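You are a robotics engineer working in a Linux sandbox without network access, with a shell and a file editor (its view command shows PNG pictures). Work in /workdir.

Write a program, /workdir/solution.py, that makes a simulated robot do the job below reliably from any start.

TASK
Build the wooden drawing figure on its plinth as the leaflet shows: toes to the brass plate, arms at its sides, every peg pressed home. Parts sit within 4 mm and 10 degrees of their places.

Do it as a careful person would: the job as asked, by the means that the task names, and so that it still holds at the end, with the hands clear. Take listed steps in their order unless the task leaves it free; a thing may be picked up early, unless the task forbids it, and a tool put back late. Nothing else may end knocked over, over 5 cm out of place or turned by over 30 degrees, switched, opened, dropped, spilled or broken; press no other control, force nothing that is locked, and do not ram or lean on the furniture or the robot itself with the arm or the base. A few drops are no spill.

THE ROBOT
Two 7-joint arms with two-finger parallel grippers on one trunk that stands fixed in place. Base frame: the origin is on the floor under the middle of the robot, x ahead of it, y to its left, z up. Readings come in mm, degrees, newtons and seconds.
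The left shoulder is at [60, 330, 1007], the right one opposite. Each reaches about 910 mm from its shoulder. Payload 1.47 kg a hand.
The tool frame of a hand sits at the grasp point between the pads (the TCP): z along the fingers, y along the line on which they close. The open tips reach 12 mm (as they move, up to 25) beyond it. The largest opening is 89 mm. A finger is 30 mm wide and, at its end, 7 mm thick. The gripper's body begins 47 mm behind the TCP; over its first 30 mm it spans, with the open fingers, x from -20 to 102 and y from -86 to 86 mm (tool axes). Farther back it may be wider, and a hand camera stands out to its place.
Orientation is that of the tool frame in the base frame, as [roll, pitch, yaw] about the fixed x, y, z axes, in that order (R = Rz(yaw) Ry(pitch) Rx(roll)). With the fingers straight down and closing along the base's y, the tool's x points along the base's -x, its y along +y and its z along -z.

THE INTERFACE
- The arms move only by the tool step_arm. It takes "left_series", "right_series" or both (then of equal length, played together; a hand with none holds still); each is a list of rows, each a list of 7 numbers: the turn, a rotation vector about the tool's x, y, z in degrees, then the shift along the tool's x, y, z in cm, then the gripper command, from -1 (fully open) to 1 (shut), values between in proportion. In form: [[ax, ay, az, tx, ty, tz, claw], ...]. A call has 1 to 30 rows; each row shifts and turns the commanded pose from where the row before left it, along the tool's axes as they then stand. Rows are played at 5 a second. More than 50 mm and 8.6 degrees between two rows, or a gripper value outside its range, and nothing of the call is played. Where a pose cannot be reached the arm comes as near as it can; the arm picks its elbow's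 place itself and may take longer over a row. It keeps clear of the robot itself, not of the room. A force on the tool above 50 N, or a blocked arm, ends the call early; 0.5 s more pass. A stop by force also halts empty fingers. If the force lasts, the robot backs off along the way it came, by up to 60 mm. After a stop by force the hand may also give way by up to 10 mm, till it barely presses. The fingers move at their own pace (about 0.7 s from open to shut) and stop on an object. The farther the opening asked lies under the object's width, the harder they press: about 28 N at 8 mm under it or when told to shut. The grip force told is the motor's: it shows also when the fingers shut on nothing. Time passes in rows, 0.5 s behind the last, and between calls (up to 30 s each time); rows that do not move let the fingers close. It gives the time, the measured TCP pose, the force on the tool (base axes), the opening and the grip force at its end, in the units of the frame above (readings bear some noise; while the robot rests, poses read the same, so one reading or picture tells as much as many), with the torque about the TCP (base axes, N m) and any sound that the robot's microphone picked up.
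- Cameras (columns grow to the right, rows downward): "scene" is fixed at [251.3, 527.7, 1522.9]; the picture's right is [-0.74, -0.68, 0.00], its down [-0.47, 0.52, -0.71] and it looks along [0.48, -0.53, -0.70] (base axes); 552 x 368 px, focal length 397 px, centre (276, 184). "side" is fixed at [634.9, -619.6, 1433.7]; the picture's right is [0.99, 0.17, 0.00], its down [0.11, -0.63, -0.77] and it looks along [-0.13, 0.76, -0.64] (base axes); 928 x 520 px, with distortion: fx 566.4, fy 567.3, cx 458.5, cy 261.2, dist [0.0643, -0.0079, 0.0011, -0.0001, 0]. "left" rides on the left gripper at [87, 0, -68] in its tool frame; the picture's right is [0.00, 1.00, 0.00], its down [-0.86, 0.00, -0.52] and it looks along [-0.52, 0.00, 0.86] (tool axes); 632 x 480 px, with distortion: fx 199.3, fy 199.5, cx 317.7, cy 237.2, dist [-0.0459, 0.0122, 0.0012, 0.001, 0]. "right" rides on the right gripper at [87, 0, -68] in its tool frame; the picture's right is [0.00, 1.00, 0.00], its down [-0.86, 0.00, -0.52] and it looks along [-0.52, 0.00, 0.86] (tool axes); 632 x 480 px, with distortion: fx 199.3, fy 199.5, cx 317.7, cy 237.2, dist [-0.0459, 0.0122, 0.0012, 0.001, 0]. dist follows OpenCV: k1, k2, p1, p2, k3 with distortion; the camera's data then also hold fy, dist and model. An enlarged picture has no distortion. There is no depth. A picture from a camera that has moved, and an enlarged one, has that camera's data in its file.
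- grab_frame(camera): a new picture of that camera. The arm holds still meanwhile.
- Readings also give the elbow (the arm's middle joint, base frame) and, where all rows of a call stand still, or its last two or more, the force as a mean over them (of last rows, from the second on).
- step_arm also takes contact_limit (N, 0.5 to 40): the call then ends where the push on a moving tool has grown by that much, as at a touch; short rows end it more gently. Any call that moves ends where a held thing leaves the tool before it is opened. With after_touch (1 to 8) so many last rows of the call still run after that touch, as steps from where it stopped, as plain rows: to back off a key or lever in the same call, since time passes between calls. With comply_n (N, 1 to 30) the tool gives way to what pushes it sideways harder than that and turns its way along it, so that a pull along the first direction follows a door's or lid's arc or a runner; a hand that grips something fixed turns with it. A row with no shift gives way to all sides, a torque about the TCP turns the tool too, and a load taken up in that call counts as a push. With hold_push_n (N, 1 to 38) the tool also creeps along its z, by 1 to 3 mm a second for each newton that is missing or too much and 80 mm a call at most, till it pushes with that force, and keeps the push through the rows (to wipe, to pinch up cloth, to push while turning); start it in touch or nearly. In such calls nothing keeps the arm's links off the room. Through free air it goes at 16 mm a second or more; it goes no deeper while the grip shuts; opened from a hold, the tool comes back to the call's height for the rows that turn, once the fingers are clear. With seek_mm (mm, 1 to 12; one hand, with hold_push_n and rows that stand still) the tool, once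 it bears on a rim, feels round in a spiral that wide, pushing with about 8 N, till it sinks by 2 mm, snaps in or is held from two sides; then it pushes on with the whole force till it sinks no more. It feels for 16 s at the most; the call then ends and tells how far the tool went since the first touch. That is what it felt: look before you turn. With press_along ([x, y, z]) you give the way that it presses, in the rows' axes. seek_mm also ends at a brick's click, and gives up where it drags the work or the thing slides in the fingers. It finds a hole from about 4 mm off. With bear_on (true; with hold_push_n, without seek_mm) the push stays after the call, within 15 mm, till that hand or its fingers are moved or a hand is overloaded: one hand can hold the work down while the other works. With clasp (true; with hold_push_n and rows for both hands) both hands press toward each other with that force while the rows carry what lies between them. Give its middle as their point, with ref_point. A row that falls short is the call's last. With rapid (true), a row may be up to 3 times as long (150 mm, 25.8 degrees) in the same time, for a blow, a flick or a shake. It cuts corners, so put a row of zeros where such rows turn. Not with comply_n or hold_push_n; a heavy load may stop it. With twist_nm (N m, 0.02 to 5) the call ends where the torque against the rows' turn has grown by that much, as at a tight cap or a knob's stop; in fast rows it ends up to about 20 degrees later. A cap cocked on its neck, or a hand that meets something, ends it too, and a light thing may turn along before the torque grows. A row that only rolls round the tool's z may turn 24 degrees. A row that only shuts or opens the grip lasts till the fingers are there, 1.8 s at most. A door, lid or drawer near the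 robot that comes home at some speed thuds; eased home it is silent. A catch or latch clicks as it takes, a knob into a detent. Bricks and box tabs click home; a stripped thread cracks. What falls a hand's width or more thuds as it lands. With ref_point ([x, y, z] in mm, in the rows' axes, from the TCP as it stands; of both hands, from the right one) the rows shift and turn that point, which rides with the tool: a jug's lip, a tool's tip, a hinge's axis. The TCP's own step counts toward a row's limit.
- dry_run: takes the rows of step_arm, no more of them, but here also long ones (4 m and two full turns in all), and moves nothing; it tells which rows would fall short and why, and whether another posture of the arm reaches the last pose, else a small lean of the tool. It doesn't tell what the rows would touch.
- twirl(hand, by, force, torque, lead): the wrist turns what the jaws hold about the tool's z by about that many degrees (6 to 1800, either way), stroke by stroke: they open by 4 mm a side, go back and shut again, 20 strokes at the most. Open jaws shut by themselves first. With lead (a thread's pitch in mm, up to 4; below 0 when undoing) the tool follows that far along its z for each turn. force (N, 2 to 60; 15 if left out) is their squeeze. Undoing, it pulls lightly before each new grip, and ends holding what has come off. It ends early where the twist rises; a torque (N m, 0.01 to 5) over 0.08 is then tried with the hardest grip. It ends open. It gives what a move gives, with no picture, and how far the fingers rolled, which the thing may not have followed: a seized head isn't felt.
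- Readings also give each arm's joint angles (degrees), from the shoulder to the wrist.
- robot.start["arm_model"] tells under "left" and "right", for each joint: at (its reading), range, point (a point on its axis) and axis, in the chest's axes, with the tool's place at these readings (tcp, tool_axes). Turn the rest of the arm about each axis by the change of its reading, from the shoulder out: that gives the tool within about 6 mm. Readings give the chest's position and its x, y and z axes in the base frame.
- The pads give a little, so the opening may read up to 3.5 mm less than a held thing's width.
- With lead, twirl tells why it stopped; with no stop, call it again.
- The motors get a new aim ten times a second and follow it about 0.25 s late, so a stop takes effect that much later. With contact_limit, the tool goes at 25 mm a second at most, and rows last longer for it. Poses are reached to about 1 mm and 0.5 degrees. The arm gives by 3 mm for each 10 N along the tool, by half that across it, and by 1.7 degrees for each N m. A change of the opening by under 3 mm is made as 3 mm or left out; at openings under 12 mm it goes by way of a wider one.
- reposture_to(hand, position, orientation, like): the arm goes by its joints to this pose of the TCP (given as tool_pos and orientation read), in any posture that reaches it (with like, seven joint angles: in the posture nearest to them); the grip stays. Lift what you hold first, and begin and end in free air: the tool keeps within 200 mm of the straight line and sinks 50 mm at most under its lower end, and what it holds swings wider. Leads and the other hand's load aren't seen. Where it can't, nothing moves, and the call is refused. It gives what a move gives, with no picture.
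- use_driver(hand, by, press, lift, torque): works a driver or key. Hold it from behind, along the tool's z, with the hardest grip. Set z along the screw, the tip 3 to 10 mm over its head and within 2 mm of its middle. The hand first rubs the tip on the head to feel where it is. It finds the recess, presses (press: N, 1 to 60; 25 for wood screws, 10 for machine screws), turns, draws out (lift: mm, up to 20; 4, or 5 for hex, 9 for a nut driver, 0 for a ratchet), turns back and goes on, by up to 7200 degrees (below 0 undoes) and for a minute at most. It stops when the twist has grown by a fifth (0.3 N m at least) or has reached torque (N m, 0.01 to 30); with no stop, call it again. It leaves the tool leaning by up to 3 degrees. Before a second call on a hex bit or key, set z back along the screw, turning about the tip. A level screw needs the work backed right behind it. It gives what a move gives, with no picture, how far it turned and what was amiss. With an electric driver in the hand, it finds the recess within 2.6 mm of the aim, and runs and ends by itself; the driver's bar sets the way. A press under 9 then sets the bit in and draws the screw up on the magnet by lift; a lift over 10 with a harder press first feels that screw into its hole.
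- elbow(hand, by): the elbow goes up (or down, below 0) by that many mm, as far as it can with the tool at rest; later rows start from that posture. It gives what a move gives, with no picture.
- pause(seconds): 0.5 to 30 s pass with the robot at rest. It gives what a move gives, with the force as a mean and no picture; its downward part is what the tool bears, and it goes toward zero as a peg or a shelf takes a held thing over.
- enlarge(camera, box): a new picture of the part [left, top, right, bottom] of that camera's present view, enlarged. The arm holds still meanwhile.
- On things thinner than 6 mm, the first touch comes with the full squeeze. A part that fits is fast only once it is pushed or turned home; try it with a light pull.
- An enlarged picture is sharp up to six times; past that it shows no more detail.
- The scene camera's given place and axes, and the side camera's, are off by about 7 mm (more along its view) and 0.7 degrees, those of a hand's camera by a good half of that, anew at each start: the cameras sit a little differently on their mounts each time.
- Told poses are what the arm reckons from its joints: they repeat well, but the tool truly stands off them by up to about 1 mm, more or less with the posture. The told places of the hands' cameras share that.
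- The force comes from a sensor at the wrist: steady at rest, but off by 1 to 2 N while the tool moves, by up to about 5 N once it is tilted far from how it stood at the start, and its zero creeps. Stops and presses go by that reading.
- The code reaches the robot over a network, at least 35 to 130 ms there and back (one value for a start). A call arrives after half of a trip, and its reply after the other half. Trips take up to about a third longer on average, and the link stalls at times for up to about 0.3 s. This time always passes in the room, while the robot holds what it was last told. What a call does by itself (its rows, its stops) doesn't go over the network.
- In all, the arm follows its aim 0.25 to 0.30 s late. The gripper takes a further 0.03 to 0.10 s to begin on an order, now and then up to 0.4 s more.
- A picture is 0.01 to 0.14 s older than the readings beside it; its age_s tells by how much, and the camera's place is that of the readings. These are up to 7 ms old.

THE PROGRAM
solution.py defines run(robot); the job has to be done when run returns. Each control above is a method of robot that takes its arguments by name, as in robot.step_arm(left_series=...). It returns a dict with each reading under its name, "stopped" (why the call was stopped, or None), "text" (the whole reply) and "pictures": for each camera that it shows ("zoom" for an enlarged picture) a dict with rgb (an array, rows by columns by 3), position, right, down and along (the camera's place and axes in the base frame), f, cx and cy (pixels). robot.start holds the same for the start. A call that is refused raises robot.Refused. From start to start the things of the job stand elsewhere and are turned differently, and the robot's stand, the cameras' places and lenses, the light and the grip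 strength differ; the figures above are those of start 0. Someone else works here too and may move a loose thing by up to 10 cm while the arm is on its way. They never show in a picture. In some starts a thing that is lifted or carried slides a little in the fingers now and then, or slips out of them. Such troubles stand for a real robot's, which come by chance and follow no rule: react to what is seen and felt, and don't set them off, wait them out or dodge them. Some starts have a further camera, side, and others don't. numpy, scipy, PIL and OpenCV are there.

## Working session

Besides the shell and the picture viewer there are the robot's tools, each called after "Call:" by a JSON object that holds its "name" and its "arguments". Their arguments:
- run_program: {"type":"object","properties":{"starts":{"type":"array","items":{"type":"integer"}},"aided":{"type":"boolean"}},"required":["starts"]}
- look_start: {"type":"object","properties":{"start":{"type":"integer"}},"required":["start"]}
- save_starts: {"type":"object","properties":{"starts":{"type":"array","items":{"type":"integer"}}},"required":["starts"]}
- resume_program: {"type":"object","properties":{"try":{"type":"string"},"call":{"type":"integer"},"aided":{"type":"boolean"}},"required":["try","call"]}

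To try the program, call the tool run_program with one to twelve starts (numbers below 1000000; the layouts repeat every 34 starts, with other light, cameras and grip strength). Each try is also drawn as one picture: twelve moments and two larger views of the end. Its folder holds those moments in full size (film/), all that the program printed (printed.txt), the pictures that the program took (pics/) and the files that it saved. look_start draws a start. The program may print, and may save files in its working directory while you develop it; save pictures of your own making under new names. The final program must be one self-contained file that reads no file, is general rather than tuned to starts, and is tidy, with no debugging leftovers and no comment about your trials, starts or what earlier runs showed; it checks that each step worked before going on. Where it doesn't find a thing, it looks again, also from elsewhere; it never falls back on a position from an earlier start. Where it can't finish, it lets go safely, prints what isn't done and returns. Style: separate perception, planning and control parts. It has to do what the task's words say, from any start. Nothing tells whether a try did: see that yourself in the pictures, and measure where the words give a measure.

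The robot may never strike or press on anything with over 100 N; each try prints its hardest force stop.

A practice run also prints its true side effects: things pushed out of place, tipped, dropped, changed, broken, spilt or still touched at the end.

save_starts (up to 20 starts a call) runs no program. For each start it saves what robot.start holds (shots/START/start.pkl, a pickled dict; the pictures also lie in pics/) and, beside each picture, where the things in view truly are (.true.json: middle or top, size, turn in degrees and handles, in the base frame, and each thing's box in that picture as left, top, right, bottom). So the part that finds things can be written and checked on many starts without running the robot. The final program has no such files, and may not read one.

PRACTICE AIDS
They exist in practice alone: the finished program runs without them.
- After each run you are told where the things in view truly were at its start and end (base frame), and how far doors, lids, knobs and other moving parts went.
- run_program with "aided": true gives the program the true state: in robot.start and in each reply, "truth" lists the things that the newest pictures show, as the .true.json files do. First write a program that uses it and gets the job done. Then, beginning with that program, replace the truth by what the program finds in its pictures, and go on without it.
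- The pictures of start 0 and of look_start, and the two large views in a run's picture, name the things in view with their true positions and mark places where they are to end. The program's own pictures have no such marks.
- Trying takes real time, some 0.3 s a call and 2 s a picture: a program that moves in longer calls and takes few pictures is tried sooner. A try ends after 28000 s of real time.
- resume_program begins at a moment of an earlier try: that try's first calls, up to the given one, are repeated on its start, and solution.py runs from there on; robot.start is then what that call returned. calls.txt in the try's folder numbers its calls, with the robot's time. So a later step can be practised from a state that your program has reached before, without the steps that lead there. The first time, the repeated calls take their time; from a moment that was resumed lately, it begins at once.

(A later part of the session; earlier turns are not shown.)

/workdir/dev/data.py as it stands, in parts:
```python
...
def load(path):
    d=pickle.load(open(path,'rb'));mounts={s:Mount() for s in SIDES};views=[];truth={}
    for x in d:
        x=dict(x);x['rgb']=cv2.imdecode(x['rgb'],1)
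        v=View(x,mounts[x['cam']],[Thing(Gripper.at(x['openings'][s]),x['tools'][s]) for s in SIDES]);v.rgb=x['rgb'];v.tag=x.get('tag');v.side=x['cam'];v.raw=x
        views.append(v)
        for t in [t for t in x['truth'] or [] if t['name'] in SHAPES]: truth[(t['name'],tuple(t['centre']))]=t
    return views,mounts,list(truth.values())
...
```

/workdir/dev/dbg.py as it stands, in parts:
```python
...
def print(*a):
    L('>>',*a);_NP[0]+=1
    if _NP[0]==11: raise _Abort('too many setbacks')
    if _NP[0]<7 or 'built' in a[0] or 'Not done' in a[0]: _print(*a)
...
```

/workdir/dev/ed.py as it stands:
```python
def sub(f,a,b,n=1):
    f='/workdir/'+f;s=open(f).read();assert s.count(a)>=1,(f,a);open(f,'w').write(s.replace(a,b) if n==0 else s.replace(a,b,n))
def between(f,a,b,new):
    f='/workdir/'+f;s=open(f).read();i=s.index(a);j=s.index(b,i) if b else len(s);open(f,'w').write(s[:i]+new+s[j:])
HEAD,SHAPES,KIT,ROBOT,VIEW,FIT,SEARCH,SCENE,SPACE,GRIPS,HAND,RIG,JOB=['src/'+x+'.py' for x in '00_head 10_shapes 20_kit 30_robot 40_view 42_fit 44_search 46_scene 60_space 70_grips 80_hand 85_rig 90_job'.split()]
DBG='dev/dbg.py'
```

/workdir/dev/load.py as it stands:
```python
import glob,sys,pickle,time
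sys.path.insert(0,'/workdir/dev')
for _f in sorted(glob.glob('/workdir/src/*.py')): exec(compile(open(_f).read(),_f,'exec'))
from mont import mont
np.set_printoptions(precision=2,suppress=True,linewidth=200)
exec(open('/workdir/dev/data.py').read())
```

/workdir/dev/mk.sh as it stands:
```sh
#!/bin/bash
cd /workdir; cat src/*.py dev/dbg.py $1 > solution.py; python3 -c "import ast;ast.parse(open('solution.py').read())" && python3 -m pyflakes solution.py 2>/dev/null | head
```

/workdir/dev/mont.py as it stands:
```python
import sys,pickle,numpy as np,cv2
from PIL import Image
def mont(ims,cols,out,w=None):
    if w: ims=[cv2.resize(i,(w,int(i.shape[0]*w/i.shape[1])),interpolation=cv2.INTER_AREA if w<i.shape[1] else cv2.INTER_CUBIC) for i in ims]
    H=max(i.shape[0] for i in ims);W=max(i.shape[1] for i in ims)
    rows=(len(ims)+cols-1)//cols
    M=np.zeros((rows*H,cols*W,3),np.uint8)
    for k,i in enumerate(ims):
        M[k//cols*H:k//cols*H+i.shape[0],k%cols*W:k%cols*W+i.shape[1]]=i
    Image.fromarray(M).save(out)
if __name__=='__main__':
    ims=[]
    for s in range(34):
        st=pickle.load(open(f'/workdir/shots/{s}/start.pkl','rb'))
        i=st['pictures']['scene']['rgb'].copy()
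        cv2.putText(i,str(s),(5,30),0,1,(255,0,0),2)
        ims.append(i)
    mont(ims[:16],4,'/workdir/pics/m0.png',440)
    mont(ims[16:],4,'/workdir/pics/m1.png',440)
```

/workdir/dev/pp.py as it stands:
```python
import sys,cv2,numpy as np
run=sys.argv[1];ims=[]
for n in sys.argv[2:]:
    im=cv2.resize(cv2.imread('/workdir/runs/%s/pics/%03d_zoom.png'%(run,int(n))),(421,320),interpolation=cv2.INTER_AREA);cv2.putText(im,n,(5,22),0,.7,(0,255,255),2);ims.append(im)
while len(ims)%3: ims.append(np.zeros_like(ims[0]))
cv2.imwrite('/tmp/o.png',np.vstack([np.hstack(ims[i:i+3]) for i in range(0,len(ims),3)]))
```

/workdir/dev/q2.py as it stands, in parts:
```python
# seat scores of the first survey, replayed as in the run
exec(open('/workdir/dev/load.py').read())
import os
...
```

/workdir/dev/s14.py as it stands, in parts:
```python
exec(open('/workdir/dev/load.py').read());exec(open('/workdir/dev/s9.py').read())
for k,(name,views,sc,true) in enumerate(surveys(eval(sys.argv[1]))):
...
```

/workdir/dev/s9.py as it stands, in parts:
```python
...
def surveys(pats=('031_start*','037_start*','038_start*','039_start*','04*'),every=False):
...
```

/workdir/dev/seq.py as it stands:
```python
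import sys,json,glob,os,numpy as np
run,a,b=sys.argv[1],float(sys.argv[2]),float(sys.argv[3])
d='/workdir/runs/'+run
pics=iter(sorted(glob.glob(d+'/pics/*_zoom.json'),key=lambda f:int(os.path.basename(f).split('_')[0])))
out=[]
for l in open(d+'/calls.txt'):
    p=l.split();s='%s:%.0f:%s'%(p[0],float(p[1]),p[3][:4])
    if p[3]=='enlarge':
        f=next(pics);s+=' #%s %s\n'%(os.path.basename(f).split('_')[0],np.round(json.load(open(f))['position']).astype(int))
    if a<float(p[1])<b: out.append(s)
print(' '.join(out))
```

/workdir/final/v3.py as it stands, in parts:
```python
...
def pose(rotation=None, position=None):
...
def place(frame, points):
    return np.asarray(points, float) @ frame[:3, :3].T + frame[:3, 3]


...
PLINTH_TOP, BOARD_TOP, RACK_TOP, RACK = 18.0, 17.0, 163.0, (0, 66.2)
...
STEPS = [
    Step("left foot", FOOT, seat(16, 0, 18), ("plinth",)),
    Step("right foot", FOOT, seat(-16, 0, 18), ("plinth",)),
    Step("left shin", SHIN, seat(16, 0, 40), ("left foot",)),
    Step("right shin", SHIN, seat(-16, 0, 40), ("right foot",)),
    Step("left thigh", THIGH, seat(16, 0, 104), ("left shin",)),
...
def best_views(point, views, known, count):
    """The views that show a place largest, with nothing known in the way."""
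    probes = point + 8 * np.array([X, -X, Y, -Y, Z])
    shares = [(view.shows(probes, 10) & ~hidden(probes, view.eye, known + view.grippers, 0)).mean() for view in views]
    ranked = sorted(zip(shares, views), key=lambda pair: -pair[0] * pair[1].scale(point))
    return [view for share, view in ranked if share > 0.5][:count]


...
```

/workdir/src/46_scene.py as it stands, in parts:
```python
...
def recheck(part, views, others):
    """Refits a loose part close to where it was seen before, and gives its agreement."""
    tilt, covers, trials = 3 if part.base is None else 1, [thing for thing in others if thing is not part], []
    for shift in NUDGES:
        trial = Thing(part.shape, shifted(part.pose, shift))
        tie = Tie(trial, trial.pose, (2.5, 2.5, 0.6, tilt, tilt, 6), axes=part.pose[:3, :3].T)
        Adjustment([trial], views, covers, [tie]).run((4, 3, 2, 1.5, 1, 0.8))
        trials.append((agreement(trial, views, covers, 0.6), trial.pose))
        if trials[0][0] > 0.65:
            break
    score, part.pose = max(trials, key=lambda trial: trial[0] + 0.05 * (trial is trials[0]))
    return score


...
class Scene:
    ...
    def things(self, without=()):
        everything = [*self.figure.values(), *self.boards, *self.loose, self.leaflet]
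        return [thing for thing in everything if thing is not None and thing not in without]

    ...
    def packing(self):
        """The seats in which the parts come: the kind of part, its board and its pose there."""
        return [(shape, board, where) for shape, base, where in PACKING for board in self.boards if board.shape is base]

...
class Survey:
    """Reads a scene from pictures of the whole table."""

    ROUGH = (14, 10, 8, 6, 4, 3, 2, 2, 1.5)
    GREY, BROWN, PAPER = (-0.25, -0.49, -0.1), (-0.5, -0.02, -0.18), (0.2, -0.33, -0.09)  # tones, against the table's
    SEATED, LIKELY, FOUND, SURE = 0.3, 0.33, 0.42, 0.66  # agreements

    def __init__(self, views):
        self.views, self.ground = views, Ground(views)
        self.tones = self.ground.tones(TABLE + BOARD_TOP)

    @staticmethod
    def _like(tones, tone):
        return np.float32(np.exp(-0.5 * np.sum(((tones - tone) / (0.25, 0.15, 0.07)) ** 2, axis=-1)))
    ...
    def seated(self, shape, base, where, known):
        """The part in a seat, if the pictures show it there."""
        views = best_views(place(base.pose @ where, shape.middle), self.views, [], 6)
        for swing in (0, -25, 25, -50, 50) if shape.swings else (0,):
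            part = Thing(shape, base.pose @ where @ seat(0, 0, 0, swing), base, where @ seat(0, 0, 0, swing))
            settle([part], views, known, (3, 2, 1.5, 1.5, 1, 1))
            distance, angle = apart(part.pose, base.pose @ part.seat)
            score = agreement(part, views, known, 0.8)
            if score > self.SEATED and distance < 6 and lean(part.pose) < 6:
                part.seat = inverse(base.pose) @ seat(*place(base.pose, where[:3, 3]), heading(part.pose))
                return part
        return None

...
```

```bash
cd /workdir; cat > dev/q6.py <<'E'
exec(open('/workdir/dev/load.py').read());exec(open('/workdir/dev/s9.py').read())
import os
pats=[os.path.basename(os.path.dirname(p)) for p in sorted(glob.glob('/workdir/runs/0[34]*/dump.pkl'))]
out=[];pk=[]
old=agreement
for pat in pats[int(sys.argv[1])::2]:
  try:
    for name,views,sc,true in surveys([pat],True):
        if len(sc.figure)<2 or len(views)<6: continue
        S=Survey.__new__(Survey);S.views=views;AG=[]
        def ag(*a,**k):
            AG.append(old(*a,**k));return AG[-1]
        globals()['agreement']=ag
        for st in STEPS:
            if st.name not in sc.figure and all(b in sc.figure for b in st.bearers):
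                AG.clear();S.seated(st.shape,sc.plinth,st.seat,sc.things());out.append((round(max(AG),2),st.name,name))
        for shape,board,where in sc.packing():
            mid=place(board.pose@where,shape.middle)
            if all(np.linalg.norm(p.middle-mid)>9 for p in sc.loose):
                AG.clear();S.seated(shape,board,where,sc.things());pk.append((round(max(AG),2),shape.name,name))
        globals()['agreement']=old
  except Exception as e: print(pat,repr(e)[:60])
print(len(out),sorted(out)[-6:]);print(len(pk),sorted(pk)[-6:])
E
export OMP_NUM_THREADS=1 OPENBLAS_NUM_THREADS=1; (timeout 560 python3 dev/q6.py 0 & timeout 560 python3 dev/q6.py 1; wait) 2>&1 | tail -12 | cut -c1-400
```

```text
035_start14 KeyError('mounts')
80 [(0.21, 'right arm', '038_start9#2'), (0.22, 'waist ball', '040_start87#7'), (0.23, 'left arm', '037_start21#2'), (0.24, 'right arm', '038_start9#1'), (0.31, 'pelvis', '039_start78#1'), (0.36, 'right arm', '037_start21#2')]
291 [(0.13, 'neck', '040_start87#4'), (0.14, 'arm', '047_start1015#1'), (0.15, 'arm', '037_start21#2'), (0.15, 'neck', '040_start87#3'), (0.16, 'arm', '045_start1002#0'), (0.19, 'arm', '047_start1015#1')]
035_start48 KeyError('mounts')
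106 [(0.3, 'head', '039_start76#9'), (0.3, 'right arm', '041_start135#1'), (0.31, 'right arm', '039_start76#2'), (0.31, 'right arm', '039_start76#5'), (0.33, 'left arm', '041_start148#2'), (0.34, 'left arm', '039_start76#1')]
550 [(0.32, 'arm', '031_start3#8'), (0.33, 'arm', '031_start3#7'), (0.35, 'arm', '031_start3#9'), (0.36, 'arm', '031_start3#11'), (0.36, 'arm', '031_start3#6'), (0.39, 'arm', '031_start3#10')]
```

```bash
cd /workdir; python3 - <<'E'
exec(open('/workdir/dev/ed.py').read())
sub(SCENE,"    SEATED, LIKELY, FOUND, SURE = 0.3, 0.33, 0.42, 0.66  # agreements","    ON_BOARD, LIKELY, FOUND, SURE = 0.3, 0.33, 0.42, 0.66  # agreements")
sub(SCENE,"if score > self.SEATED and distance","if score > least and distance")
sub(SCENE,'''        views = best_views(place(base.pose @ where, shape.middle), self.views, [], 6)
''','''        views = best_views(place(base.pose @ where, shape.middle), self.views, [], 6)
        least = self.ON_BOARD if where[2, 3] == BOARD_TOP else self.FOUND  # a plain board has few edges to mistake
''')
E
sed -i 's/if all(np.linalg.norm(p.middle-mid)>9 for p in sc.loose):/if shape is not ARM and all(np.linalg.norm(p.middle-mid)>9 for p in sc.loose):/; s/if st.name not in sc.figure and/if 0 and/' dev/q6.py
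export OMP_NUM_THREADS=1 OPENBLAS_NUM_THREADS=1; (timeout 560 python3 dev/q6.py 0 & timeout 560 python3 dev/q6.py 1; wait) 2>&1 | tail -12 | cut -c1-400; python3 dev/q4.py 053_start3001 | cut -c1-200
```

```text
035_start14 KeyError('mounts')
0 []
287 [(0.12, 'shin', '040_start87#3'), (0.13, 'neck', '038_start27#4'), (0.13, 'neck', '038_start31#1'), (0.13, 'neck', '040_start87#1'), (0.13, 'neck', '040_start87#4'), (0.15, 'neck', '040_start87#3')]
035_start48 KeyError('mounts')
0 []
519 [(0.14, 'neck', '039_start76#2'), (0.14, 'neck', '039_start76#3'), (0.14, 'neck', '039_start76#4'), (0.15, 'neck', '039_start76#9'), (0.18, 'neck', '039_start76#11'), (0.19, 'neck', '039_start76#6')]
053_start3001 [(array([662.9, 192.7]), np.float64(-93.4)), (array([ 667.6, -202.6]), np.float64(-90.0))]
[('foot', 0.76, True), ('foot', 0.71, True), ('shin', 0.07, False), ('shin', 0.08, False), ('thigh', 0.64, True), ('thigh', 0.04, False), ('waist ball', 0.05, False), ('neck', 0.09, False), ('head', 0
[(array([663. , 193.3]), np.float64(-93.3)), (array([ 667.3, -202.5]), np.float64(-89.9))]
[('foot', 0.76, True), ('foot', 0.73, True), ('shin', 0.07, False), ('shin', 0.08, False), ('thigh', 0.71, True), ('thigh', 0.04, False), ('waist ball', 0.05, False), ('neck', 0.1, False), ('head', 0.
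```

```bash
cd /workdir; cat src/*.py > solution.py; cp solution.py final/v4.py; python3 -c "import solution"; diff final/v3.py final/v4.py | grep -c '^[<>]'; awk 'length>130' solution.py | wc -l
```

```text
34
0
```

Call:
{"name": "run_program", "arguments": {"starts": [3013,3014,3015,3016,3017,3018,3019,3020,3021,3022,3023,3024]}}

```text
start 3013: the program ran to its end; ended at 1490 s after 1161 calls; force stops 0; side effects: none; picture: runs/057_start3013/film.png
truly, at the start (base frame, mm): figure plinth middle [635.0, 66.0, 749.0], turned -174.0 degrees; wooden pelvis middle [615.0, -67.0, 770.0], turned -87.0 degrees; wooden arm middle [682.0, -74.0, 840.0], turned 93.0 degrees; wooden arm middle [686.0, -133.0, 840.0], turned -87.0 degrees; wooden foot middle [691.0, 375.0, 749.0], turned -170.0 degrees; wooden shin middle [615.0, 320.0, 785.0], turned -90.0 degrees; wooden thigh middle [670.0, 320.0, 786.0], turned -90.0 degrees; wooden foot middle [556.0, 240.0, 764.0], turned -90.0 degrees; wooden shin middle [670.0, 240.0, 785.0], turned -90.0 degrees; wooden thigh middle [615.0, 240.0, 786.0], turned -90.0 degrees; waist ball middle [557.0, -56.0, 763.0], turned -87.0 degrees; wooden chest piece middle [634.0, -174.0, 771.0], turned -133.0 degrees; wooden neck middle [560.0, -111.0, 760.0], turned -87.0 degrees; wooden head middle [563.0, -165.0, 771.0], turned -87.0 degrees; leg board middle [615.0, 280.0, 748.0], turned -90.0 degrees; trunk board middle [618.0, -107.0, 821.0], turned -87.0 degrees
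truly, at the end (base frame, mm): figure plinth middle [635.0, 66.0, 749.0], turned -174.0 degrees; wooden pelvis middle [635.0, 66.0, 923.0], turned 7.0 degrees; wooden arm middle [665.0, 70.0, 956.0], turned 8.0 degrees; wooden arm middle [605.0, 62.0, 956.0], turned -172.0 degrees; wooden foot middle [618.0, 75.0, 765.0], turned -172.0 degrees; wooden shin middle [651.0, 68.0, 808.0], turned -131.0 degrees; wooden thigh middle [619.0, 64.0, 873.0], turned -54.0 degrees; wooden foot middle [650.0, 79.0, 765.0], turned -173.0 degrees; wooden shin middle [619.0, 64.0, 808.0], turned -39.0 degrees; wooden thigh middle [651.0, 68.0, 873.0], turned -99.0 degrees; waist ball middle [635.0, 66.0, 950.0], turned -99.0 degrees; wooden chest piece middle [635.0, 66.0, 991.0], turned -173.0 degrees; wooden neck middle [635.0, 66.0, 1022.0], turned -84.0 degrees; wooden head middle [635.0, 66.0, 1048.0], turned 6.0 degrees
head: the right hand was held up: stopped in row 2 (right hand): the held thing left the tool; the commanded pose is now the measured one
The figure is built.

start 3014: the program ran to its end; ended at 1419 s after 1139 calls; force stops 0; side effects: none; picture: runs/057_start3014/film.png
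truly, at the start (base frame, mm): figure plinth middle [656.0, -81.0, 749.0], turned -87.0 degrees; wooden pelvis middle [616.0, -211.0, 770.0], turned -88.0 degrees; wooden arm middle [682.0, -219.0, 840.0], turned 92.0 degrees; wooden arm middle [684.0, -278.0, 840.0], turned -88.0 degrees; wooden foot middle [612.0, 241.0, 749.0], turned 22.0 degrees; wooden shin middle [531.0, 35.0, 749.0], turned 48.0 degrees; wooden thigh middle [670.0, 170.0, 786.0], turned -90.0 degrees; wooden foot middle [502.0, 116.0, 749.0], turned 136.0 degrees; wooden shin middle [670.0, 90.0, 785.0], turned -90.0 degrees; wooden thigh middle [615.0, 90.0, 786.0], turned -90.0 degrees; waist ball middle [558.0, -198.0, 763.0], turned -88.0 degrees; wooden chest piece middle [653.0, -358.0, 754.0], turned -78.0 degrees; wooden neck middle [560.0, -253.0, 760.0], turned -88.0 degrees; wooden head middle [561.0, -308.0, 771.0], turned -88.0 degrees; trunk board middle [617.0, -251.0, 821.0], turned -88.0 degrees
truly, at the end (base frame, mm): figure plinth middle [656.0, -81.0, 749.0], turned -87.0 degrees; wooden pelvis middle [656.0, -81.0, 923.0], turned 93.0 degrees; wooden arm middle [654.0, -51.0, 956.0], turned 93.0 degrees; wooden arm middle [658.0, -111.0, 956.0], turned -86.0 degrees; wooden foot middle [646.0, -98.0, 765.0], turned -86.0 degrees; wooden shin middle [655.0, -65.0, 808.0], turned 138.0 degrees; wooden thigh middle [655.0, -65.0, 873.0], turned -131.0 degrees; wooden foot middle [644.0, -66.0, 765.0], turned -87.0 degrees; wooden shin middle [657.0, -97.0, 808.0], turned -101.0 degrees; wooden thigh middle [657.0, -97.0, 873.0], turned -103.0 degrees; waist ball middle [656.0, -81.0, 950.0], turned 2.0 degrees; wooden chest piece middle [656.0, -81.0, 991.0],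 turned 94.0 degrees; wooden neck middle [656.0, -81.0, 1022.0], turned -74.0 degrees; wooden head middle [657.0, -81.0, 1048.0], turned -55.0 degrees
The figure is built.

start 3015: the program ran to its end; ended at 1543 s after 1177 calls; force stops 0; side effects: none; picture: runs/057_start3015/film.png
truly, at the start (base frame, mm): figure plinth middle [704.0, -13.0, 749.0], turned -88.0 degrees; wooden pelvis middle [665.0, -160.0, 770.0], turned -90.0 degrees; wooden arm middle [731.0, -170.0, 840.0], turned 90.0 degrees; wooden arm middle [731.0, -230.0, 840.0], turned -90.0 degrees; wooden foot middle [606.0, 220.0, 764.0], turned -90.0 degrees; wooden shin middle [665.0, 220.0, 785.0], turned -90.0 degrees; wooden thigh middle [720.0, 220.0, 786.0], turned -90.0 degrees; wooden foot middle [576.0, 276.0, 750.0], turned 111.0 degrees; wooden shin middle [591.0, 80.0, 749.0], turned 101.0 degrees; wooden thigh middle [733.0, 285.0, 752.0], turned 98.0 degrees; waist ball middle [534.0, -106.0, 754.0], turned -65.0 degrees; wooden chest piece middle [682.0, -311.0, 754.0], turned 84.0 degrees; wooden neck middle [607.0, -200.0, 760.0], turned -90.0 degrees; wooden head middle [607.0, -255.0, 771.0], turned -90.0 degrees; trunk board middle [665.0, -200.0, 821.0], turned -90.0 degrees; leg board middle [665.0, 180.0, 748.0], turned -90.0 degrees
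truly, at the end (base frame, mm): figure plinth middle [703.0, -13.0, 749.0], turned -88.0 degrees; wooden pelvis middle [703.0, -13.0, 923.0], turned 92.0 degrees; wooden arm middle [702.0, 17.0, 956.0], turned 93.0 degrees; wooden arm middle [704.0, -43.0, 956.0], turned -88.0 degrees; wooden foot middle [693.0, -29.0, 765.0], turned -88.0 degrees; wooden shin middle [704.0, -29.0, 808.0], turned -103.0 degrees; wooden thigh middle [704.0, -29.0, 873.0], turned -102.0 degrees; wooden foot middle [692.0, 3.0, 765.0], turned -90.0 degrees; wooden shin middle [703.0, 3.0, 808.0], turned 89.0 degrees; wooden thigh middle [703.0, 3.0, 873.0], turned 123.0 degrees; waist ball middle [703.0, -13.0, 950.0], turned -45.0 degrees; wooden chest piece middle [703.0, -13.0, 991.0], turned 92.0 degrees; wooden neck middle [703.0, -13.0, 1022.0], turned -74.0 degrees; wooden head middle [703.0, -13.0, 1048.0], turned -73.0 degrees
The figure is built.

start 3016: the program ran to its end; ended at 1728 s after 1352 calls; force stops 0; side effects: none; picture: runs/057_start3016/film.png
truly, at the start (base frame, mm): figure plinth middle [551.0, 86.0, 749.0], turned -11.0 degrees; wooden pelvis middle [568.0, -69.0, 770.0], turned -86.0 degrees; wooden arm middle [635.0, -76.0, 840.0], turned 94.0 degrees; wooden arm middle [638.0, -135.0, 840.0], turned -86.0 degrees; wooden foot middle [518.0, 412.0, 749.0], turned 85.0 degrees; wooden shin middle [565.0, 320.0, 785.0], turned -90.0 degrees; wooden thigh middle [620.0, 320.0, 786.0], turned -90.0 degrees; wooden foot middle [506.0, 240.0, 764.0], turned -90.0 degrees; wooden shin middle [645.0, 381.0, 749.0], turned 69.0 degrees; wooden thigh middle [565.0, 240.0, 786.0], turned -90.0 degrees; waist ball middle [461.0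, -100.0, 754.0], turned -37.0 degrees; wooden chest piece middle [620.0, -227.0, 754.0], turned 110.0 degrees; wooden neck middle [533.0, -17.0, 747.0], turned -91.0 degrees; wooden head middle [516.0, -168.0, 771.0], turned -86.0 degrees; trunk board middle [571.0, -109.0, 821.0], turned -86.0 degrees; leg board middle [565.0, 280.0, 748.0], turned -90.0 degrees
truly, at the end (base frame, mm): figure plinth middle [551.0, 86.0, 749.0], turned -11.0 degrees; wooden pelvis middle [551.0, 86.0, 923.0], turned -12.0 degrees; wooden arm middle [580.0, 80.0, 956.0], turned -12.0 degrees; wooden arm middle [521.0, 92.0, 956.0], turned 170.0 degrees; wooden foot middle [533.0, 79.0, 765.0], turned -12.0 degrees; wooden shin middle [566.0, 83.0, 808.0], turned -136.0 degrees; wooden thigh middle [567.0, 83.0, 873.0], turned -145.0 degrees; wooden foot middle [564.0, 73.0, 765.0], turned -12.0 degrees; wooden shin middle [535.0, 89.0, 808.0], turned 139.0 degrees; wooden thigh middle [535.0, 89.0, 873.0], turned -110.0 degrees; waist ball middle [551.0, 86.0, 950.0], turned 94.0 degrees; wooden chest piece middle [551.0, 86.0, 991.0], turned 169.0 degrees; wooden neck middle [551.0, 86.0, 1022.0], turned -147.0 degrees; wooden head middle [551.0, 86.0, 1048.0], turned -77.0 degrees; leg board middle [563.0, 280.0, 748.0], turned -89.0 degrees
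shin: the fingers did not take it as planned
thigh: it does not show in the fingers
while recovering: the left arm was held up: stopped (left hand): the held thing left the tool; the commanded pose is now the measured one
thigh: it slipped out of the fingers
The figure is built.

start 3017: the program ran to its end; ended at 1521 s after 1185 calls; force stops 0; side effects: none; picture: runs/057_start3017/film.png
truly, at the start (base frame, mm): figure plinth middle [609.0, -108.0, 749.0], turned -152.0 degrees; wooden pelvis middle [597.0, -266.0, 770.0], turned -78.0 degrees; wooden arm middle [664.0, -263.0, 840.0], turned 102.0 degrees; wooden arm middle [675.0, -321.0, 840.0], turned -78.0 degrees; wooden foot middle [662.0, 176.0, 749.0], turned -165.0 degrees; wooden shin middle [618.0, 119.0, 785.0], turned -90.0 degrees; wooden thigh middle [728.0, 114.0, 752.0], turned 6.0 degrees; wooden foot middle [541.0, 140.0, 764.0], turned 83.0 degrees; wooden shin middle [673.0, 39.0, 785.0], turned -90.0 degrees; wooden thigh middle [478.0, 72.0, 752.0], turned 60.0 degrees; waist ball middle [537.0, -263.0, 763.0], turned -78.0 degrees; wooden chest piece middle [614.0, -349.0, 784.0], turned -78.0 degrees; wooden neck middle [548.0, -317.0, 760.0], turned -78.0 degrees; wooden head middle [559.0, -371.0, 771.0], turned -78.0 degrees; trunk board middle [605.0, -305.0, 821.0], turned -78.0 degrees; leg board middle [618.0, 79.0, 748.0], turned -90.0 degrees
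truly, at the end (base frame, mm): figure plinth middle [608.0, -108.0, 749.0], turned -152.0 degrees; wooden pelvis middle [608.0, -108.0, 923.0], turned 29.0 degrees; wooden arm middle [582.0, -122.0, 956.0], turned -152.0 degrees; wooden arm middle [634.0, -94.0, 956.0], turned 29.0 degrees; wooden foot middle [589.0, -106.0, 765.0], turned -151.0 degrees; wooden shin middle [622.0, -101.0, 808.0], turned -106.0 degrees; wooden thigh middle [594.0, -116.0, 873.0], turned -12.0 degrees; wooden foot middle [617.0, -91.0, 765.0], turned -152.0 degrees; wooden shin middle [594.0, -116.0, 808.0], turned -76.0 degrees; wooden thigh middle [622.0, -101.0, 873.0], turned -60.0 degrees; waist ball middle [608.0, -108.0, 950.0], turned 73.0 degrees; wooden chest piece middle [608.0, -108.0, 991.0], turned -152.0 degrees; wooden neck middle [608.0, -108.0, 1022.0], turned 97.0 degrees; wooden head middle [608.0, -108.0, 1048.0], turned -31.0 degrees; trunk board middle [605.0, -306.0, 821.0], turned -78.0 degrees
foot: it is not where it was seen
The figure is built.

start 3018: the program ran to its end; ended at 1547 s after 1214 calls; force stops 0; side effects: none; picture: runs/057_start3018/film.png
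truly, at the start (base frame, mm): figure plinth middle [705.0, -63.0, 749.0], turned -97.0 degrees; wooden pelvis middle [650.0, -211.0, 770.0], turned -89.0 degrees; wooden arm middle [716.0, -220.0, 840.0], turned 91.0 degrees; wooden arm middle [717.0, -279.0, 840.0], turned -89.0 degrees; wooden foot middle [606.0, 170.0, 764.0], turned -90.0 degrees; wooden shin middle [716.0, 235.0, 749.0], turned 98.0 degrees; wooden thigh middle [773.0, 153.0, 752.0], turned 3.0 degrees; wooden foot middle [567.0, 123.0, 749.0], turned 150.0 degrees; wooden shin middle [720.0, 90.0, 785.0], turned -90.0 degrees; wooden thigh middle [665.0, 90.0, 786.0], turned -90.0 degrees; waist ball middle [564.0, -75.0, 751.0], turned -6.0 degrees; wooden chest piece middle [699.0, -348.0, 764.0], turned -60.0 degrees; wooden neck middle [593.0, -252.0, 760.0], turned -89.0 degrees; wooden head middle [594.0, -307.0, 771.0], turned -89.0 degrees; leg board middle [665.0, 130.0, 748.0], turned -90.0 degrees
truly, at the end (base frame, mm): figure plinth middle [705.0, -63.0, 749.0], turned -97.0 degrees; wooden pelvis middle [704.0, -63.0, 923.0], turned 83.0 degrees; wooden arm middle [708.0, -33.0, 956.0], turned 82.0 degrees; wooden arm middle [701.0, -92.0, 956.0], turned -93.0 degrees; wooden foot middle [696.0, -46.0, 765.0], turned -96.0 degrees; wooden shin middle [703.0, -79.0, 808.0], turned 149.0 degrees; wooden thigh middle [703.0, -79.0, 873.0], turned -51.0 degrees; wooden foot middle [692.0, -77.0, 765.0], turned -98.0 degrees; wooden shin middle [707.0, -47.0, 808.0], turned -111.0 degrees; wooden thigh middle [707.0, -47.0, 873.0], turned -97.0 degrees; waist ball middle [704.0, -63.0, 950.0], turned 50.0 degrees; wooden chest piece middle [704.0, -63.0, 991.0], turned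 83.0 degrees; wooden neck middle [704.0, -63.0, 1022.0], turned -82.0 degrees; wooden head middle [704.0, -63.0, 1048.0], turned -52.0 degrees
chest: it is not where it was seen
The figure is built.

start 3019: the program ran to its end; ended at 1467 s after 1183 calls; force stops 0; side effects: none; picture: runs/057_start3019/film.png
truly, at the start (base frame, mm): figure plinth middle [660.0, 23.0, 749.0], turned -83.0 degrees; wooden pelvis middle [615.0, -110.0, 770.0], turned -90.0 degrees; wooden arm middle [681.0, -120.0, 840.0], turned 90.0 degrees; wooden arm middle [681.0, -180.0, 840.0], turned -90.0 degrees; wooden foot middle [628.0, 327.0, 749.0], turned 18.0 degrees; wooden shin middle [615.0, 250.0, 785.0], turned -90.0 degrees; wooden thigh middle [670.0, 250.0, 786.0], turned -90.0 degrees; wooden foot middle [537.0, 223.0, 764.0], turned 68.0 degrees; wooden shin middle [670.0, 170.0, 785.0], turned -90.0 degrees; wooden thigh middle [615.0, 170.0, 786.0], turned -90.0 degrees; waist ball middle [557.0, -95.0, 763.0], turned -90.0 degrees; wooden chest piece middle [658.0, -260.0, 754.0], turned -80.0 degrees; wooden neck middle [522.0, -152.0, 751.0], turned -110.0 degrees; wooden head middle [557.0, -205.0, 771.0], turned -90.0 degrees; trunk board middle [615.0, -150.0, 821.0], turned -90.0 degrees; leg board middle [615.0, 210.0, 748.0], turned -90.0 degrees
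truly, at the end (base frame, mm): figure plinth middle [659.0, 23.0, 749.0], turned -83.0 degrees; wooden pelvis middle [659.0, 23.0, 923.0], turned 97.0 degrees; wooden arm middle [655.0, 52.0, 956.0], turned 99.0 degrees; wooden arm middle [663.0, -7.0, 956.0], turned -83.0 degrees; wooden foot middle [647.0, 37.0, 765.0], turned -82.0 degrees; wooden shin middle [661.0, 7.0, 808.0], turned -111.0 degrees; wooden thigh middle [658.0, 39.0, 873.0], turned -113.0 degrees; wooden foot middle [651.0, 5.0, 765.0], turned -83.0 degrees; wooden shin middle [657.0, 38.0, 808.0], turned -112.0 degrees; wooden thigh middle [661.0, 7.0, 873.0], turned -113.0 degrees; waist ball middle [659.0, 23.0, 950.0], turned -130.0 degrees; wooden chest piece middle [659.0, 23.0, 991.0], turned -83.0 degrees; wooden neck middle [659.0, 23.0, 1022.0], turned -108.0 degrees; wooden head middle [659.0, 23.0, 1048.0], turned -70.0 degrees
The figure is built.

start 3020: the program ran to its end; ended at 1754 s after 1412 calls; force stops 0; side effects: none; picture: runs/057_start3020/film.png
truly, at the start (base frame, mm): figure plinth middle [543.0, 47.0, 749.0], turned 161.0 degrees; wooden pelvis middle [578.0, -106.0, 770.0], turned -91.0 degrees; wooden arm middle [644.0, -118.0, 840.0], turned 89.0 degrees; wooden arm middle [642.0, -177.0, 840.0], turned -91.0 degrees; wooden foot middle [597.0, 330.0, 749.0], turned -146.0 degrees; wooden shin middle [565.0, 270.0, 785.0], turned -90.0 degrees; wooden thigh middle [677.0, 281.0, 767.0], turned 78.0 degrees; wooden foot middle [463.0, 171.0, 749.0], turned 152.0 degrees; wooden shin middle [620.0, 190.0, 785.0], turned -90.0 degrees; wooden thigh middle [565.0, 190.0, 786.0], turned -90.0 degrees; waist ball middle [481.0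, -95.0, 755.0], turned 164.0 degrees; wooden chest piece middle [621.0, -251.0, 763.0], turned -162.0 degrees; wooden neck middle [519.0, -145.0, 760.0], turned -91.0 degrees; wooden head middle [518.0, -200.0, 771.0], turned -91.0 degrees; leg board middle [565.0, 230.0, 748.0], turned -90.0 degrees; figure leaflet middle [782.0, 230.0, 873.0], turned -90.0 degrees
truly, at the end (base frame, mm): figure plinth middle [543.0, 47.0, 749.0], turned 161.0 degrees; wooden pelvis middle [542.0, 48.0, 923.0], turned -19.0 degrees; wooden arm middle [514.0, 57.0, 956.0], turned 160.0 degrees; wooden arm middle [571.0, 38.0, 956.0], turned -18.0 degrees; wooden foot middle [531.0, 63.0, 765.0], turned 163.0 degrees; wooden shin middle [558.0, 42.0, 808.0], turned -109.0 degrees; wooden thigh middle [528.0, 53.0, 873.0], turned 23.0 degrees; wooden foot middle [561.0, 52.0, 765.0], turned 161.0 degrees; wooden shin middle [528.0, 53.0, 808.0], turned -49.0 degrees; wooden thigh middle [558.0, 42.0, 873.0], turned -124.0 degrees; waist ball middle [542.0, 47.0, 950.0], turned 149.0 degrees; wooden chest piece middle [542.0, 47.0, 991.0], turned 162.0 degrees; wooden neck middle [542.0, 47.0, 1022.0], turned 86.0 degrees; wooden head middle [542.0, 47.0, 1048.0], turned -63.0 degrees; leg board middle [565.0, 230.0, 748.0], turned -90.0 degrees
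foot: it is not where it was seen
waist ball: its peg did not find the hole
The figure is built.

start 3021: the program ran to its end; ended at 1538 s after 1223 calls; force stops 0; side effects: none; picture: runs/057_start3021/film.png
truly, at the start (base frame, mm): figure plinth middle [605.0, -6.0, 749.0], turned -88.0 degrees; wooden pelvis middle [542.0, -156.0, 770.0], turned -87.0 degrees; wooden arm middle [608.0, -164.0, 840.0], turned 93.0 degrees; wooden arm middle [611.0, -222.0, 840.0], turned -87.0 degrees; wooden foot middle [487.0, 138.0, 764.0], turned 102.0 degrees; wooden shin middle [565.0, 220.0, 785.0], turned -90.0 degrees; wooden thigh middle [620.0, 220.0, 786.0], turned -90.0 degrees; wooden foot middle [489.0, 80.0, 750.0], turned -100.0 degrees; wooden shin middle [620.0, 140.0, 785.0], turned -90.0 degrees; wooden thigh middle [560.0, 280.0, 752.0], turned 66.0 degrees; waist ball middle [483.0, -144.0, 763.0], turned -87.0 degrees; wooden chest piece middle [546.0, -241.0, 784.0], turned -87.0 degrees; wooden neck middle [486.0, -199.0, 760.0], turned -87.0 degrees; wooden head middle [489.0, -254.0, 771.0], turned -87.0 degrees; leg board middle [565.0, 180.0, 748.0], turned -90.0 degrees; trunk board middle [544.0, -196.0, 821.0], turned -87.0 degrees
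truly, at the end (base frame, mm): figure plinth middle [605.0, -7.0, 749.0], turned -88.0 degrees; wooden pelvis middle [605.0, -6.0, 923.0], turned 92.0 degrees; wooden arm middle [604.0, 23.0, 956.0], turned 93.0 degrees; wooden arm middle [606.0, -36.0, 956.0], turned -87.0 degrees; wooden foot middle [595.0, -23.0, 765.0], turned -87.0 degrees; wooden shin middle [606.0, -23.0, 808.0], turned -118.0 degrees; wooden thigh middle [606.0, -23.0, 873.0], turned -118.0 degrees; wooden foot middle [594.0, 9.0, 765.0], turned -88.0 degrees; wooden shin middle [605.0, 9.0, 808.0], turned -178.0 degrees; wooden thigh middle [605.0, 9.0, 873.0], turned -72.0 degrees; waist ball middle [605.0, -6.0, 950.0], turned -29.0 degrees; wooden chest piece middle [605.0, -6.0, 991.0], turned -88.0 degrees; wooden neck middle [605.0, -6.0, 1022.0], turned -147.0 degrees; wooden head middle [605.0, -7.0, 1048.0], turned -131.0 degrees; trunk board middle [544.0, -196.0, 821.0], turned -87.0 degrees
foot: the left arm was held up: stopped (left hand): the held thing left the tool; the commanded pose is now the measured one
The figure is built.

start 3022: the program ran to its end; ended at 1348 s after 1099 calls; force stops 0; side effects: none; picture: runs/057_start3022/film.png
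truly, at the start (base frame, mm): figure plinth middle [599.0, 56.0, 749.0], turned -89.0 degrees; wooden pelvis middle [573.0, -105.0, 770.0], turned -90.0 degrees; wooden arm middle [639.0, -116.0, 840.0], turned 90.0 degrees; wooden arm middle [638.0, -175.0, 840.0], turned -90.0 degrees; wooden foot middle [506.0, 270.0, 764.0], turned -90.0 degrees; wooden shin middle [565.0, 270.0, 785.0], turned -90.0 degrees; wooden thigh middle [668.0, 258.0, 752.0], turned -21.0 degrees; wooden foot middle [499.0, 340.0, 749.0], turned -33.0 degrees; wooden shin middle [620.0, 190.0, 785.0], turned -90.0 degrees; wooden thigh middle [565.0, 190.0, 786.0], turned -90.0 degrees; waist ball middle [515.0, -89.0, 763.0], turned -90.0 degrees; wooden chest piece middle [616.0, -254.0, 754.0], turned 82.0 degrees; wooden neck middle [468.0, -134.0, 747.0], turned -90.0 degrees; wooden head middle [514.0, -199.0, 771.0], turned -90.0 degrees; leg board middle [565.0, 230.0, 748.0], turned -90.0 degrees; trunk board middle [573.0, -145.0, 821.0], turned -90.0 degrees
truly, at the end (base frame, mm): figure plinth middle [599.0, 55.0, 749.0], turned -89.0 degrees; wooden pelvis middle [599.0, 55.0, 923.0], turned -90.0 degrees; wooden arm middle [599.0, 85.0, 956.0], turned 90.0 degrees; wooden arm middle [599.0, 26.0, 956.0], turned -90.0 degrees; wooden foot middle [589.0, 39.0, 765.0], turned -89.0 degrees; wooden shin middle [599.0, 39.0, 808.0], turned -119.0 degrees; wooden thigh middle [599.0, 71.0, 873.0], turned 129.0 degrees; wooden foot middle [588.0, 71.0, 765.0], turned -89.0 degrees; wooden shin middle [599.0, 71.0, 808.0], turned -104.0 degrees; wooden thigh middle [599.0, 39.0, 873.0], turned -104.0 degrees; waist ball middle [599.0, 55.0, 950.0], turned -75.0 degrees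; wooden chest piece middle [599.0, 55.0, 991.0], turned 90.0 degrees; wooden neck middle [599.0, 55.0, 1022.0], turned -57.0 degrees; wooden head middle [599.0, 55.0, 1048.0], turned -64.0 degrees; leg board middle [565.0, 230.0, 748.0], turned -90.0 degrees
The figure is built.

start 3023: the program ran to its end; ended at 1699 s after 1344 calls; force stops 0; side effects: none; picture: runs/057_start3023/film.png
truly, at the start (base frame, mm): figure plinth middle [707.0, -84.0, 749.0], turned -87.0 degrees; wooden pelvis middle [665.0, -210.0, 770.0], turned -90.0 degrees; wooden arm middle [731.0, -220.0, 840.0], turned 90.0 degrees; wooden arm middle [731.0, -280.0, 840.0], turned -90.0 degrees; wooden foot middle [558.0, 86.0, 749.0], turned 124.0 degrees; wooden shin middle [662.0, 212.0, 766.0], turned -19.0 degrees; wooden thigh middle [720.0, 170.0, 786.0], turned -90.0 degrees; wooden foot middle [619.0, 227.0, 750.0], turned 118.0 degrees; wooden shin middle [720.0, 90.0, 785.0], turned -90.0 degrees; wooden thigh middle [550.0, 152.0, 752.0], turned 164.0 degrees; waist ball middle [607.0, -195.0, 763.0], turned -90.0 degrees; wooden chest piece middle [665.0, -295.0, 784.0], turned -90.0 degrees; wooden neck middle [561.0, -261.0, 747.0], turned 170.0 degrees; wooden head middle [607.0, -305.0, 771.0], turned -90.0 degrees; leg board middle [665.0, 130.0, 748.0], turned -90.0 degrees
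truly, at the end (base frame, mm): figure plinth middle [707.0, -84.0, 749.0], turned -87.0 degrees; wooden pelvis middle [707.0, -84.0, 923.0], turned 94.0 degrees; wooden arm middle [705.0, -54.0, 956.0], turned 93.0 degrees; wooden arm middle [709.0, -114.0, 956.0], turned -86.0 degrees; wooden foot middle [698.0, -101.0, 765.0], turned -85.0 degrees; wooden shin middle [706.0, -68.0, 808.0], turned -57.0 degrees; wooden thigh middle [708.0, -100.0, 873.0], turned -12.0 degrees; wooden foot middle [696.0, -69.0, 765.0], turned -86.0 degrees; wooden shin middle [708.0, -100.0, 808.0], turned -104.0 degrees; wooden thigh middle [706.0, -68.0, 873.0], turned 109.0 degrees; waist ball middle [707.0, -84.0, 950.0], turned 152.0 degrees; wooden chest piece middle [707.0, -84.0, 991.0], turned -87.0 degrees; wooden neck middle [707.0, -84.0, 1022.0], turned 70.0 degrees; wooden head middle [707.0, -84.0, 1048.0], turned -71.0 degrees
thigh: the left arm was held up: stopped (left hand): the held thing left the tool; the commanded pose is now the measured one
The figure is built.

start 3024: the program ran to its end; ended at 1222 s after 1023 calls; force stops 0; side effects: none; picture: runs/057_start3024/film.png
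truly, at the start (base frame, mm): figure plinth middle [617.0, 2.0, 749.0], turned 9.0 degrees; wooden pelvis middle [613.0, -162.0, 770.0], turned -87.0 degrees; wooden arm middle [679.0, -169.0, 840.0], turned 93.0 degrees; wooden arm middle [682.0, -228.0, 840.0], turned -87.0 degrees; wooden foot middle [556.0, 220.0, 764.0], turned -90.0 degrees; wooden shin middle [513.0, 268.0, 749.0], turned 145.0 degrees; wooden thigh middle [670.0, 220.0, 786.0], turned -90.0 degrees; wooden foot middle [556.0, 140.0, 764.0], turned -90.0 degrees; wooden shin middle [670.0, 140.0, 785.0], turned -90.0 degrees; wooden thigh middle [615.0, 140.0, 786.0], turned -90.0 degrees; waist ball middle [514.0, -137.0, 751.0], turned -162.0 degrees; wooden chest piece middle [731.0, -271.0, 761.0], turned -77.0 degrees; wooden neck middle [557.0, -205.0, 760.0], turned -87.0 degrees; wooden head middle [560.0, -260.0, 771.0], turned -87.0 degrees; leg board middle [615.0, 180.0, 748.0], turned -90.0 degrees; trunk board middle [615.0, -202.0, 821.0], turned -87.0 degrees
truly, at the end (base frame, mm): figure plinth middle [617.0, 3.0, 749.0], turned 9.0 degrees; wooden pelvis middle [617.0, 2.0, 923.0], turned 9.0 degrees; wooden arm middle [647.0, 7.0, 956.0], turned 9.0 degrees; wooden arm middle [588.0, -2.0, 956.0], turned -172.0 degrees; wooden foot middle [635.0, -6.0, 765.0], turned 10.0 degrees; wooden shin middle [601.0, 0.0, 808.0], turned 145.0 degrees; wooden thigh middle [601.0, 0.0, 873.0], turned -36.0 degrees; wooden foot middle [603.0, -11.0, 765.0], turned 8.0 degrees; wooden shin middle [633.0, 5.0, 808.0], turned -110.0 degrees; wooden thigh middle [633.0, 5.0, 873.0], turned -110.0 degrees; waist ball middle [617.0, 2.0, 950.0], turned -42.0 degrees; wooden chest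 piece middle [617.0, 2.0, 991.0], turned -172.0 degrees; wooden neck middle [617.0, 2.0, 1022.0], turned -80.0 degrees; wooden head middle [617.0, 2.0, 1048.0], turned -66.0 degrees
The figure is built.
```

```bash
cd /workdir; python3 dev/seq.py 057_start3020 1000 1400 | sed -E 's/( [0-9]+:[0-9]+:repo)+/ R/g; s/ ([0-9]+):([0-9]+):step/ s/g; s/ [0-9]+:([0-9]+):enla/ t\1/' | tr '\n' ' ' | sed -E 's/ +/ /g; s/(s ){4,}/S /g' | cut -c1-3000
```

```text
796:1001:repo R s t1014 #863 [419 90 971] R s t1022 #870 [ 566 -81 1066] R s t1026 #875 [ 643 -37 1066] S t1039 #887 [422 90 969] t1039 #888 [ 643 -37 1066] R s t1048 #896 [ 515 -116 989] S t1060 #907 [421 89 968] t1061 #908 [ 515 -115 989] R s t1070 #916 [ 642 -36 1063] S t1106 #949 [422 90 969] t1106 #950 [ 642 -36 1063] R s t1115 #958 [ 515 -115 990] S R s s s R s R s t1196 #1030 [676 394 862] R s t1202 #1037 [447 477 862] s R s t1214 #1045 [433 376 847] S t1222 #1051 [432 378 825] R s t1234 #1061 [ 568 34 1091] R s t1245 #1070 [387 103 991] R s t1260 #1080 [ 642 -126 1049] S t1272 #1092 [ 568 32 1069] t1272 #1093 [ 642 -126 1049] s s t1275 #1096 [ 569 32 1120] t1275 #1097 [ 642 -126 1049] s R s t1290 #1108 [ 559 -37 1080] S R s t1310 #1125 [ 644 -344 979] S t1328 #1133 [ 646 -343 987] R s t1342 #1145 [515 -49 973] R s t1351 #1152 [ 442 131 1086] R s t1364 #1163 [ 641 131 1086] S t1381 #1177 [ 642 130 1086] t1381 #1178 [ 517 -48 1001] s R s t1395 #1187 [ 602 -147 940] s s 
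```

```bash
cd /workdir; python3 dev/pp.py 057_start3020 863 870 875 887 888 896 907 908 916
```

```text
(no output)
```

View /tmp/o.png

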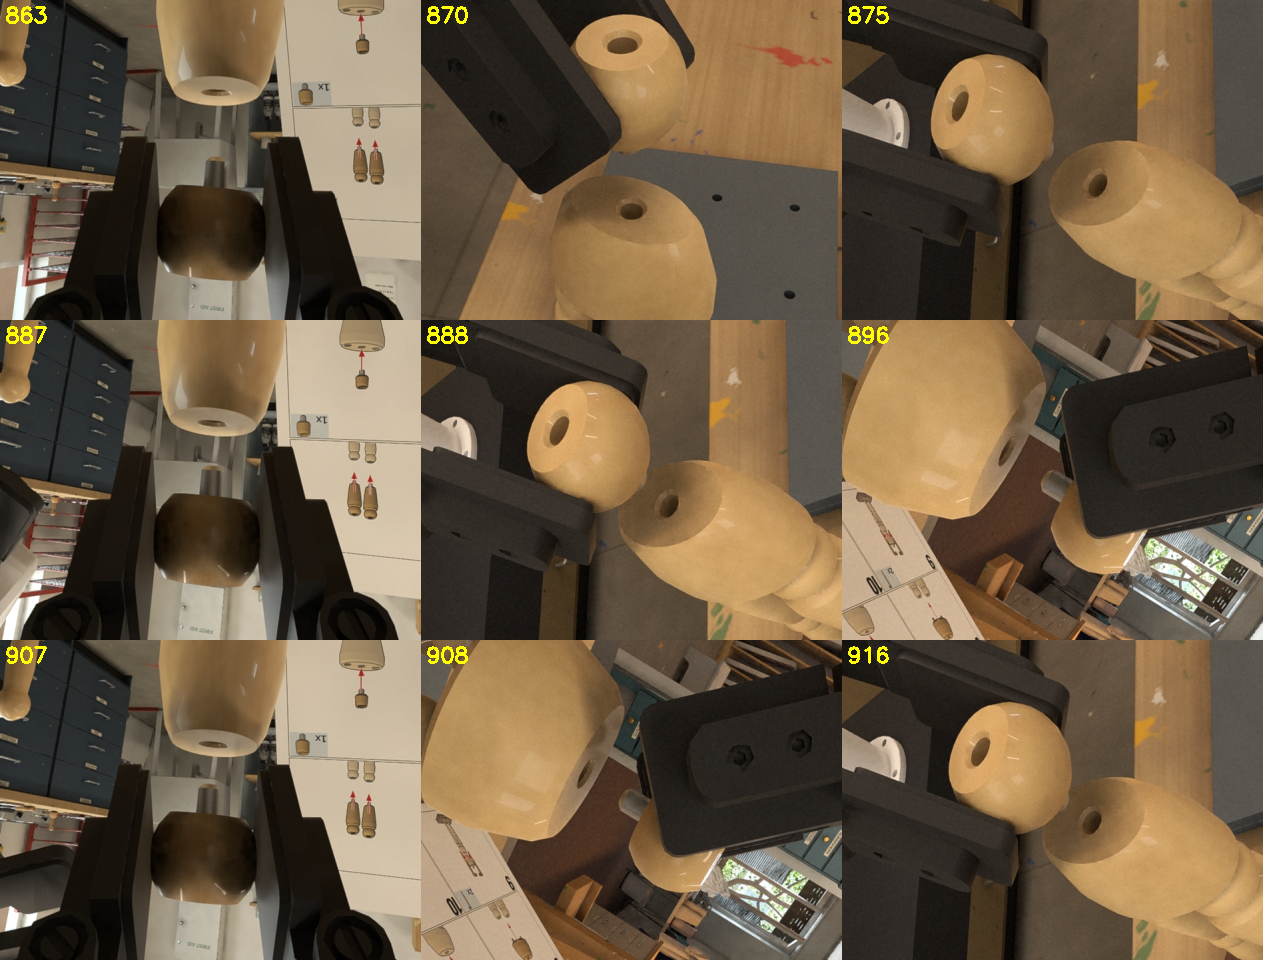

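```bash
cd /workdir; dev/mk.sh
```

```text
(no output)
```

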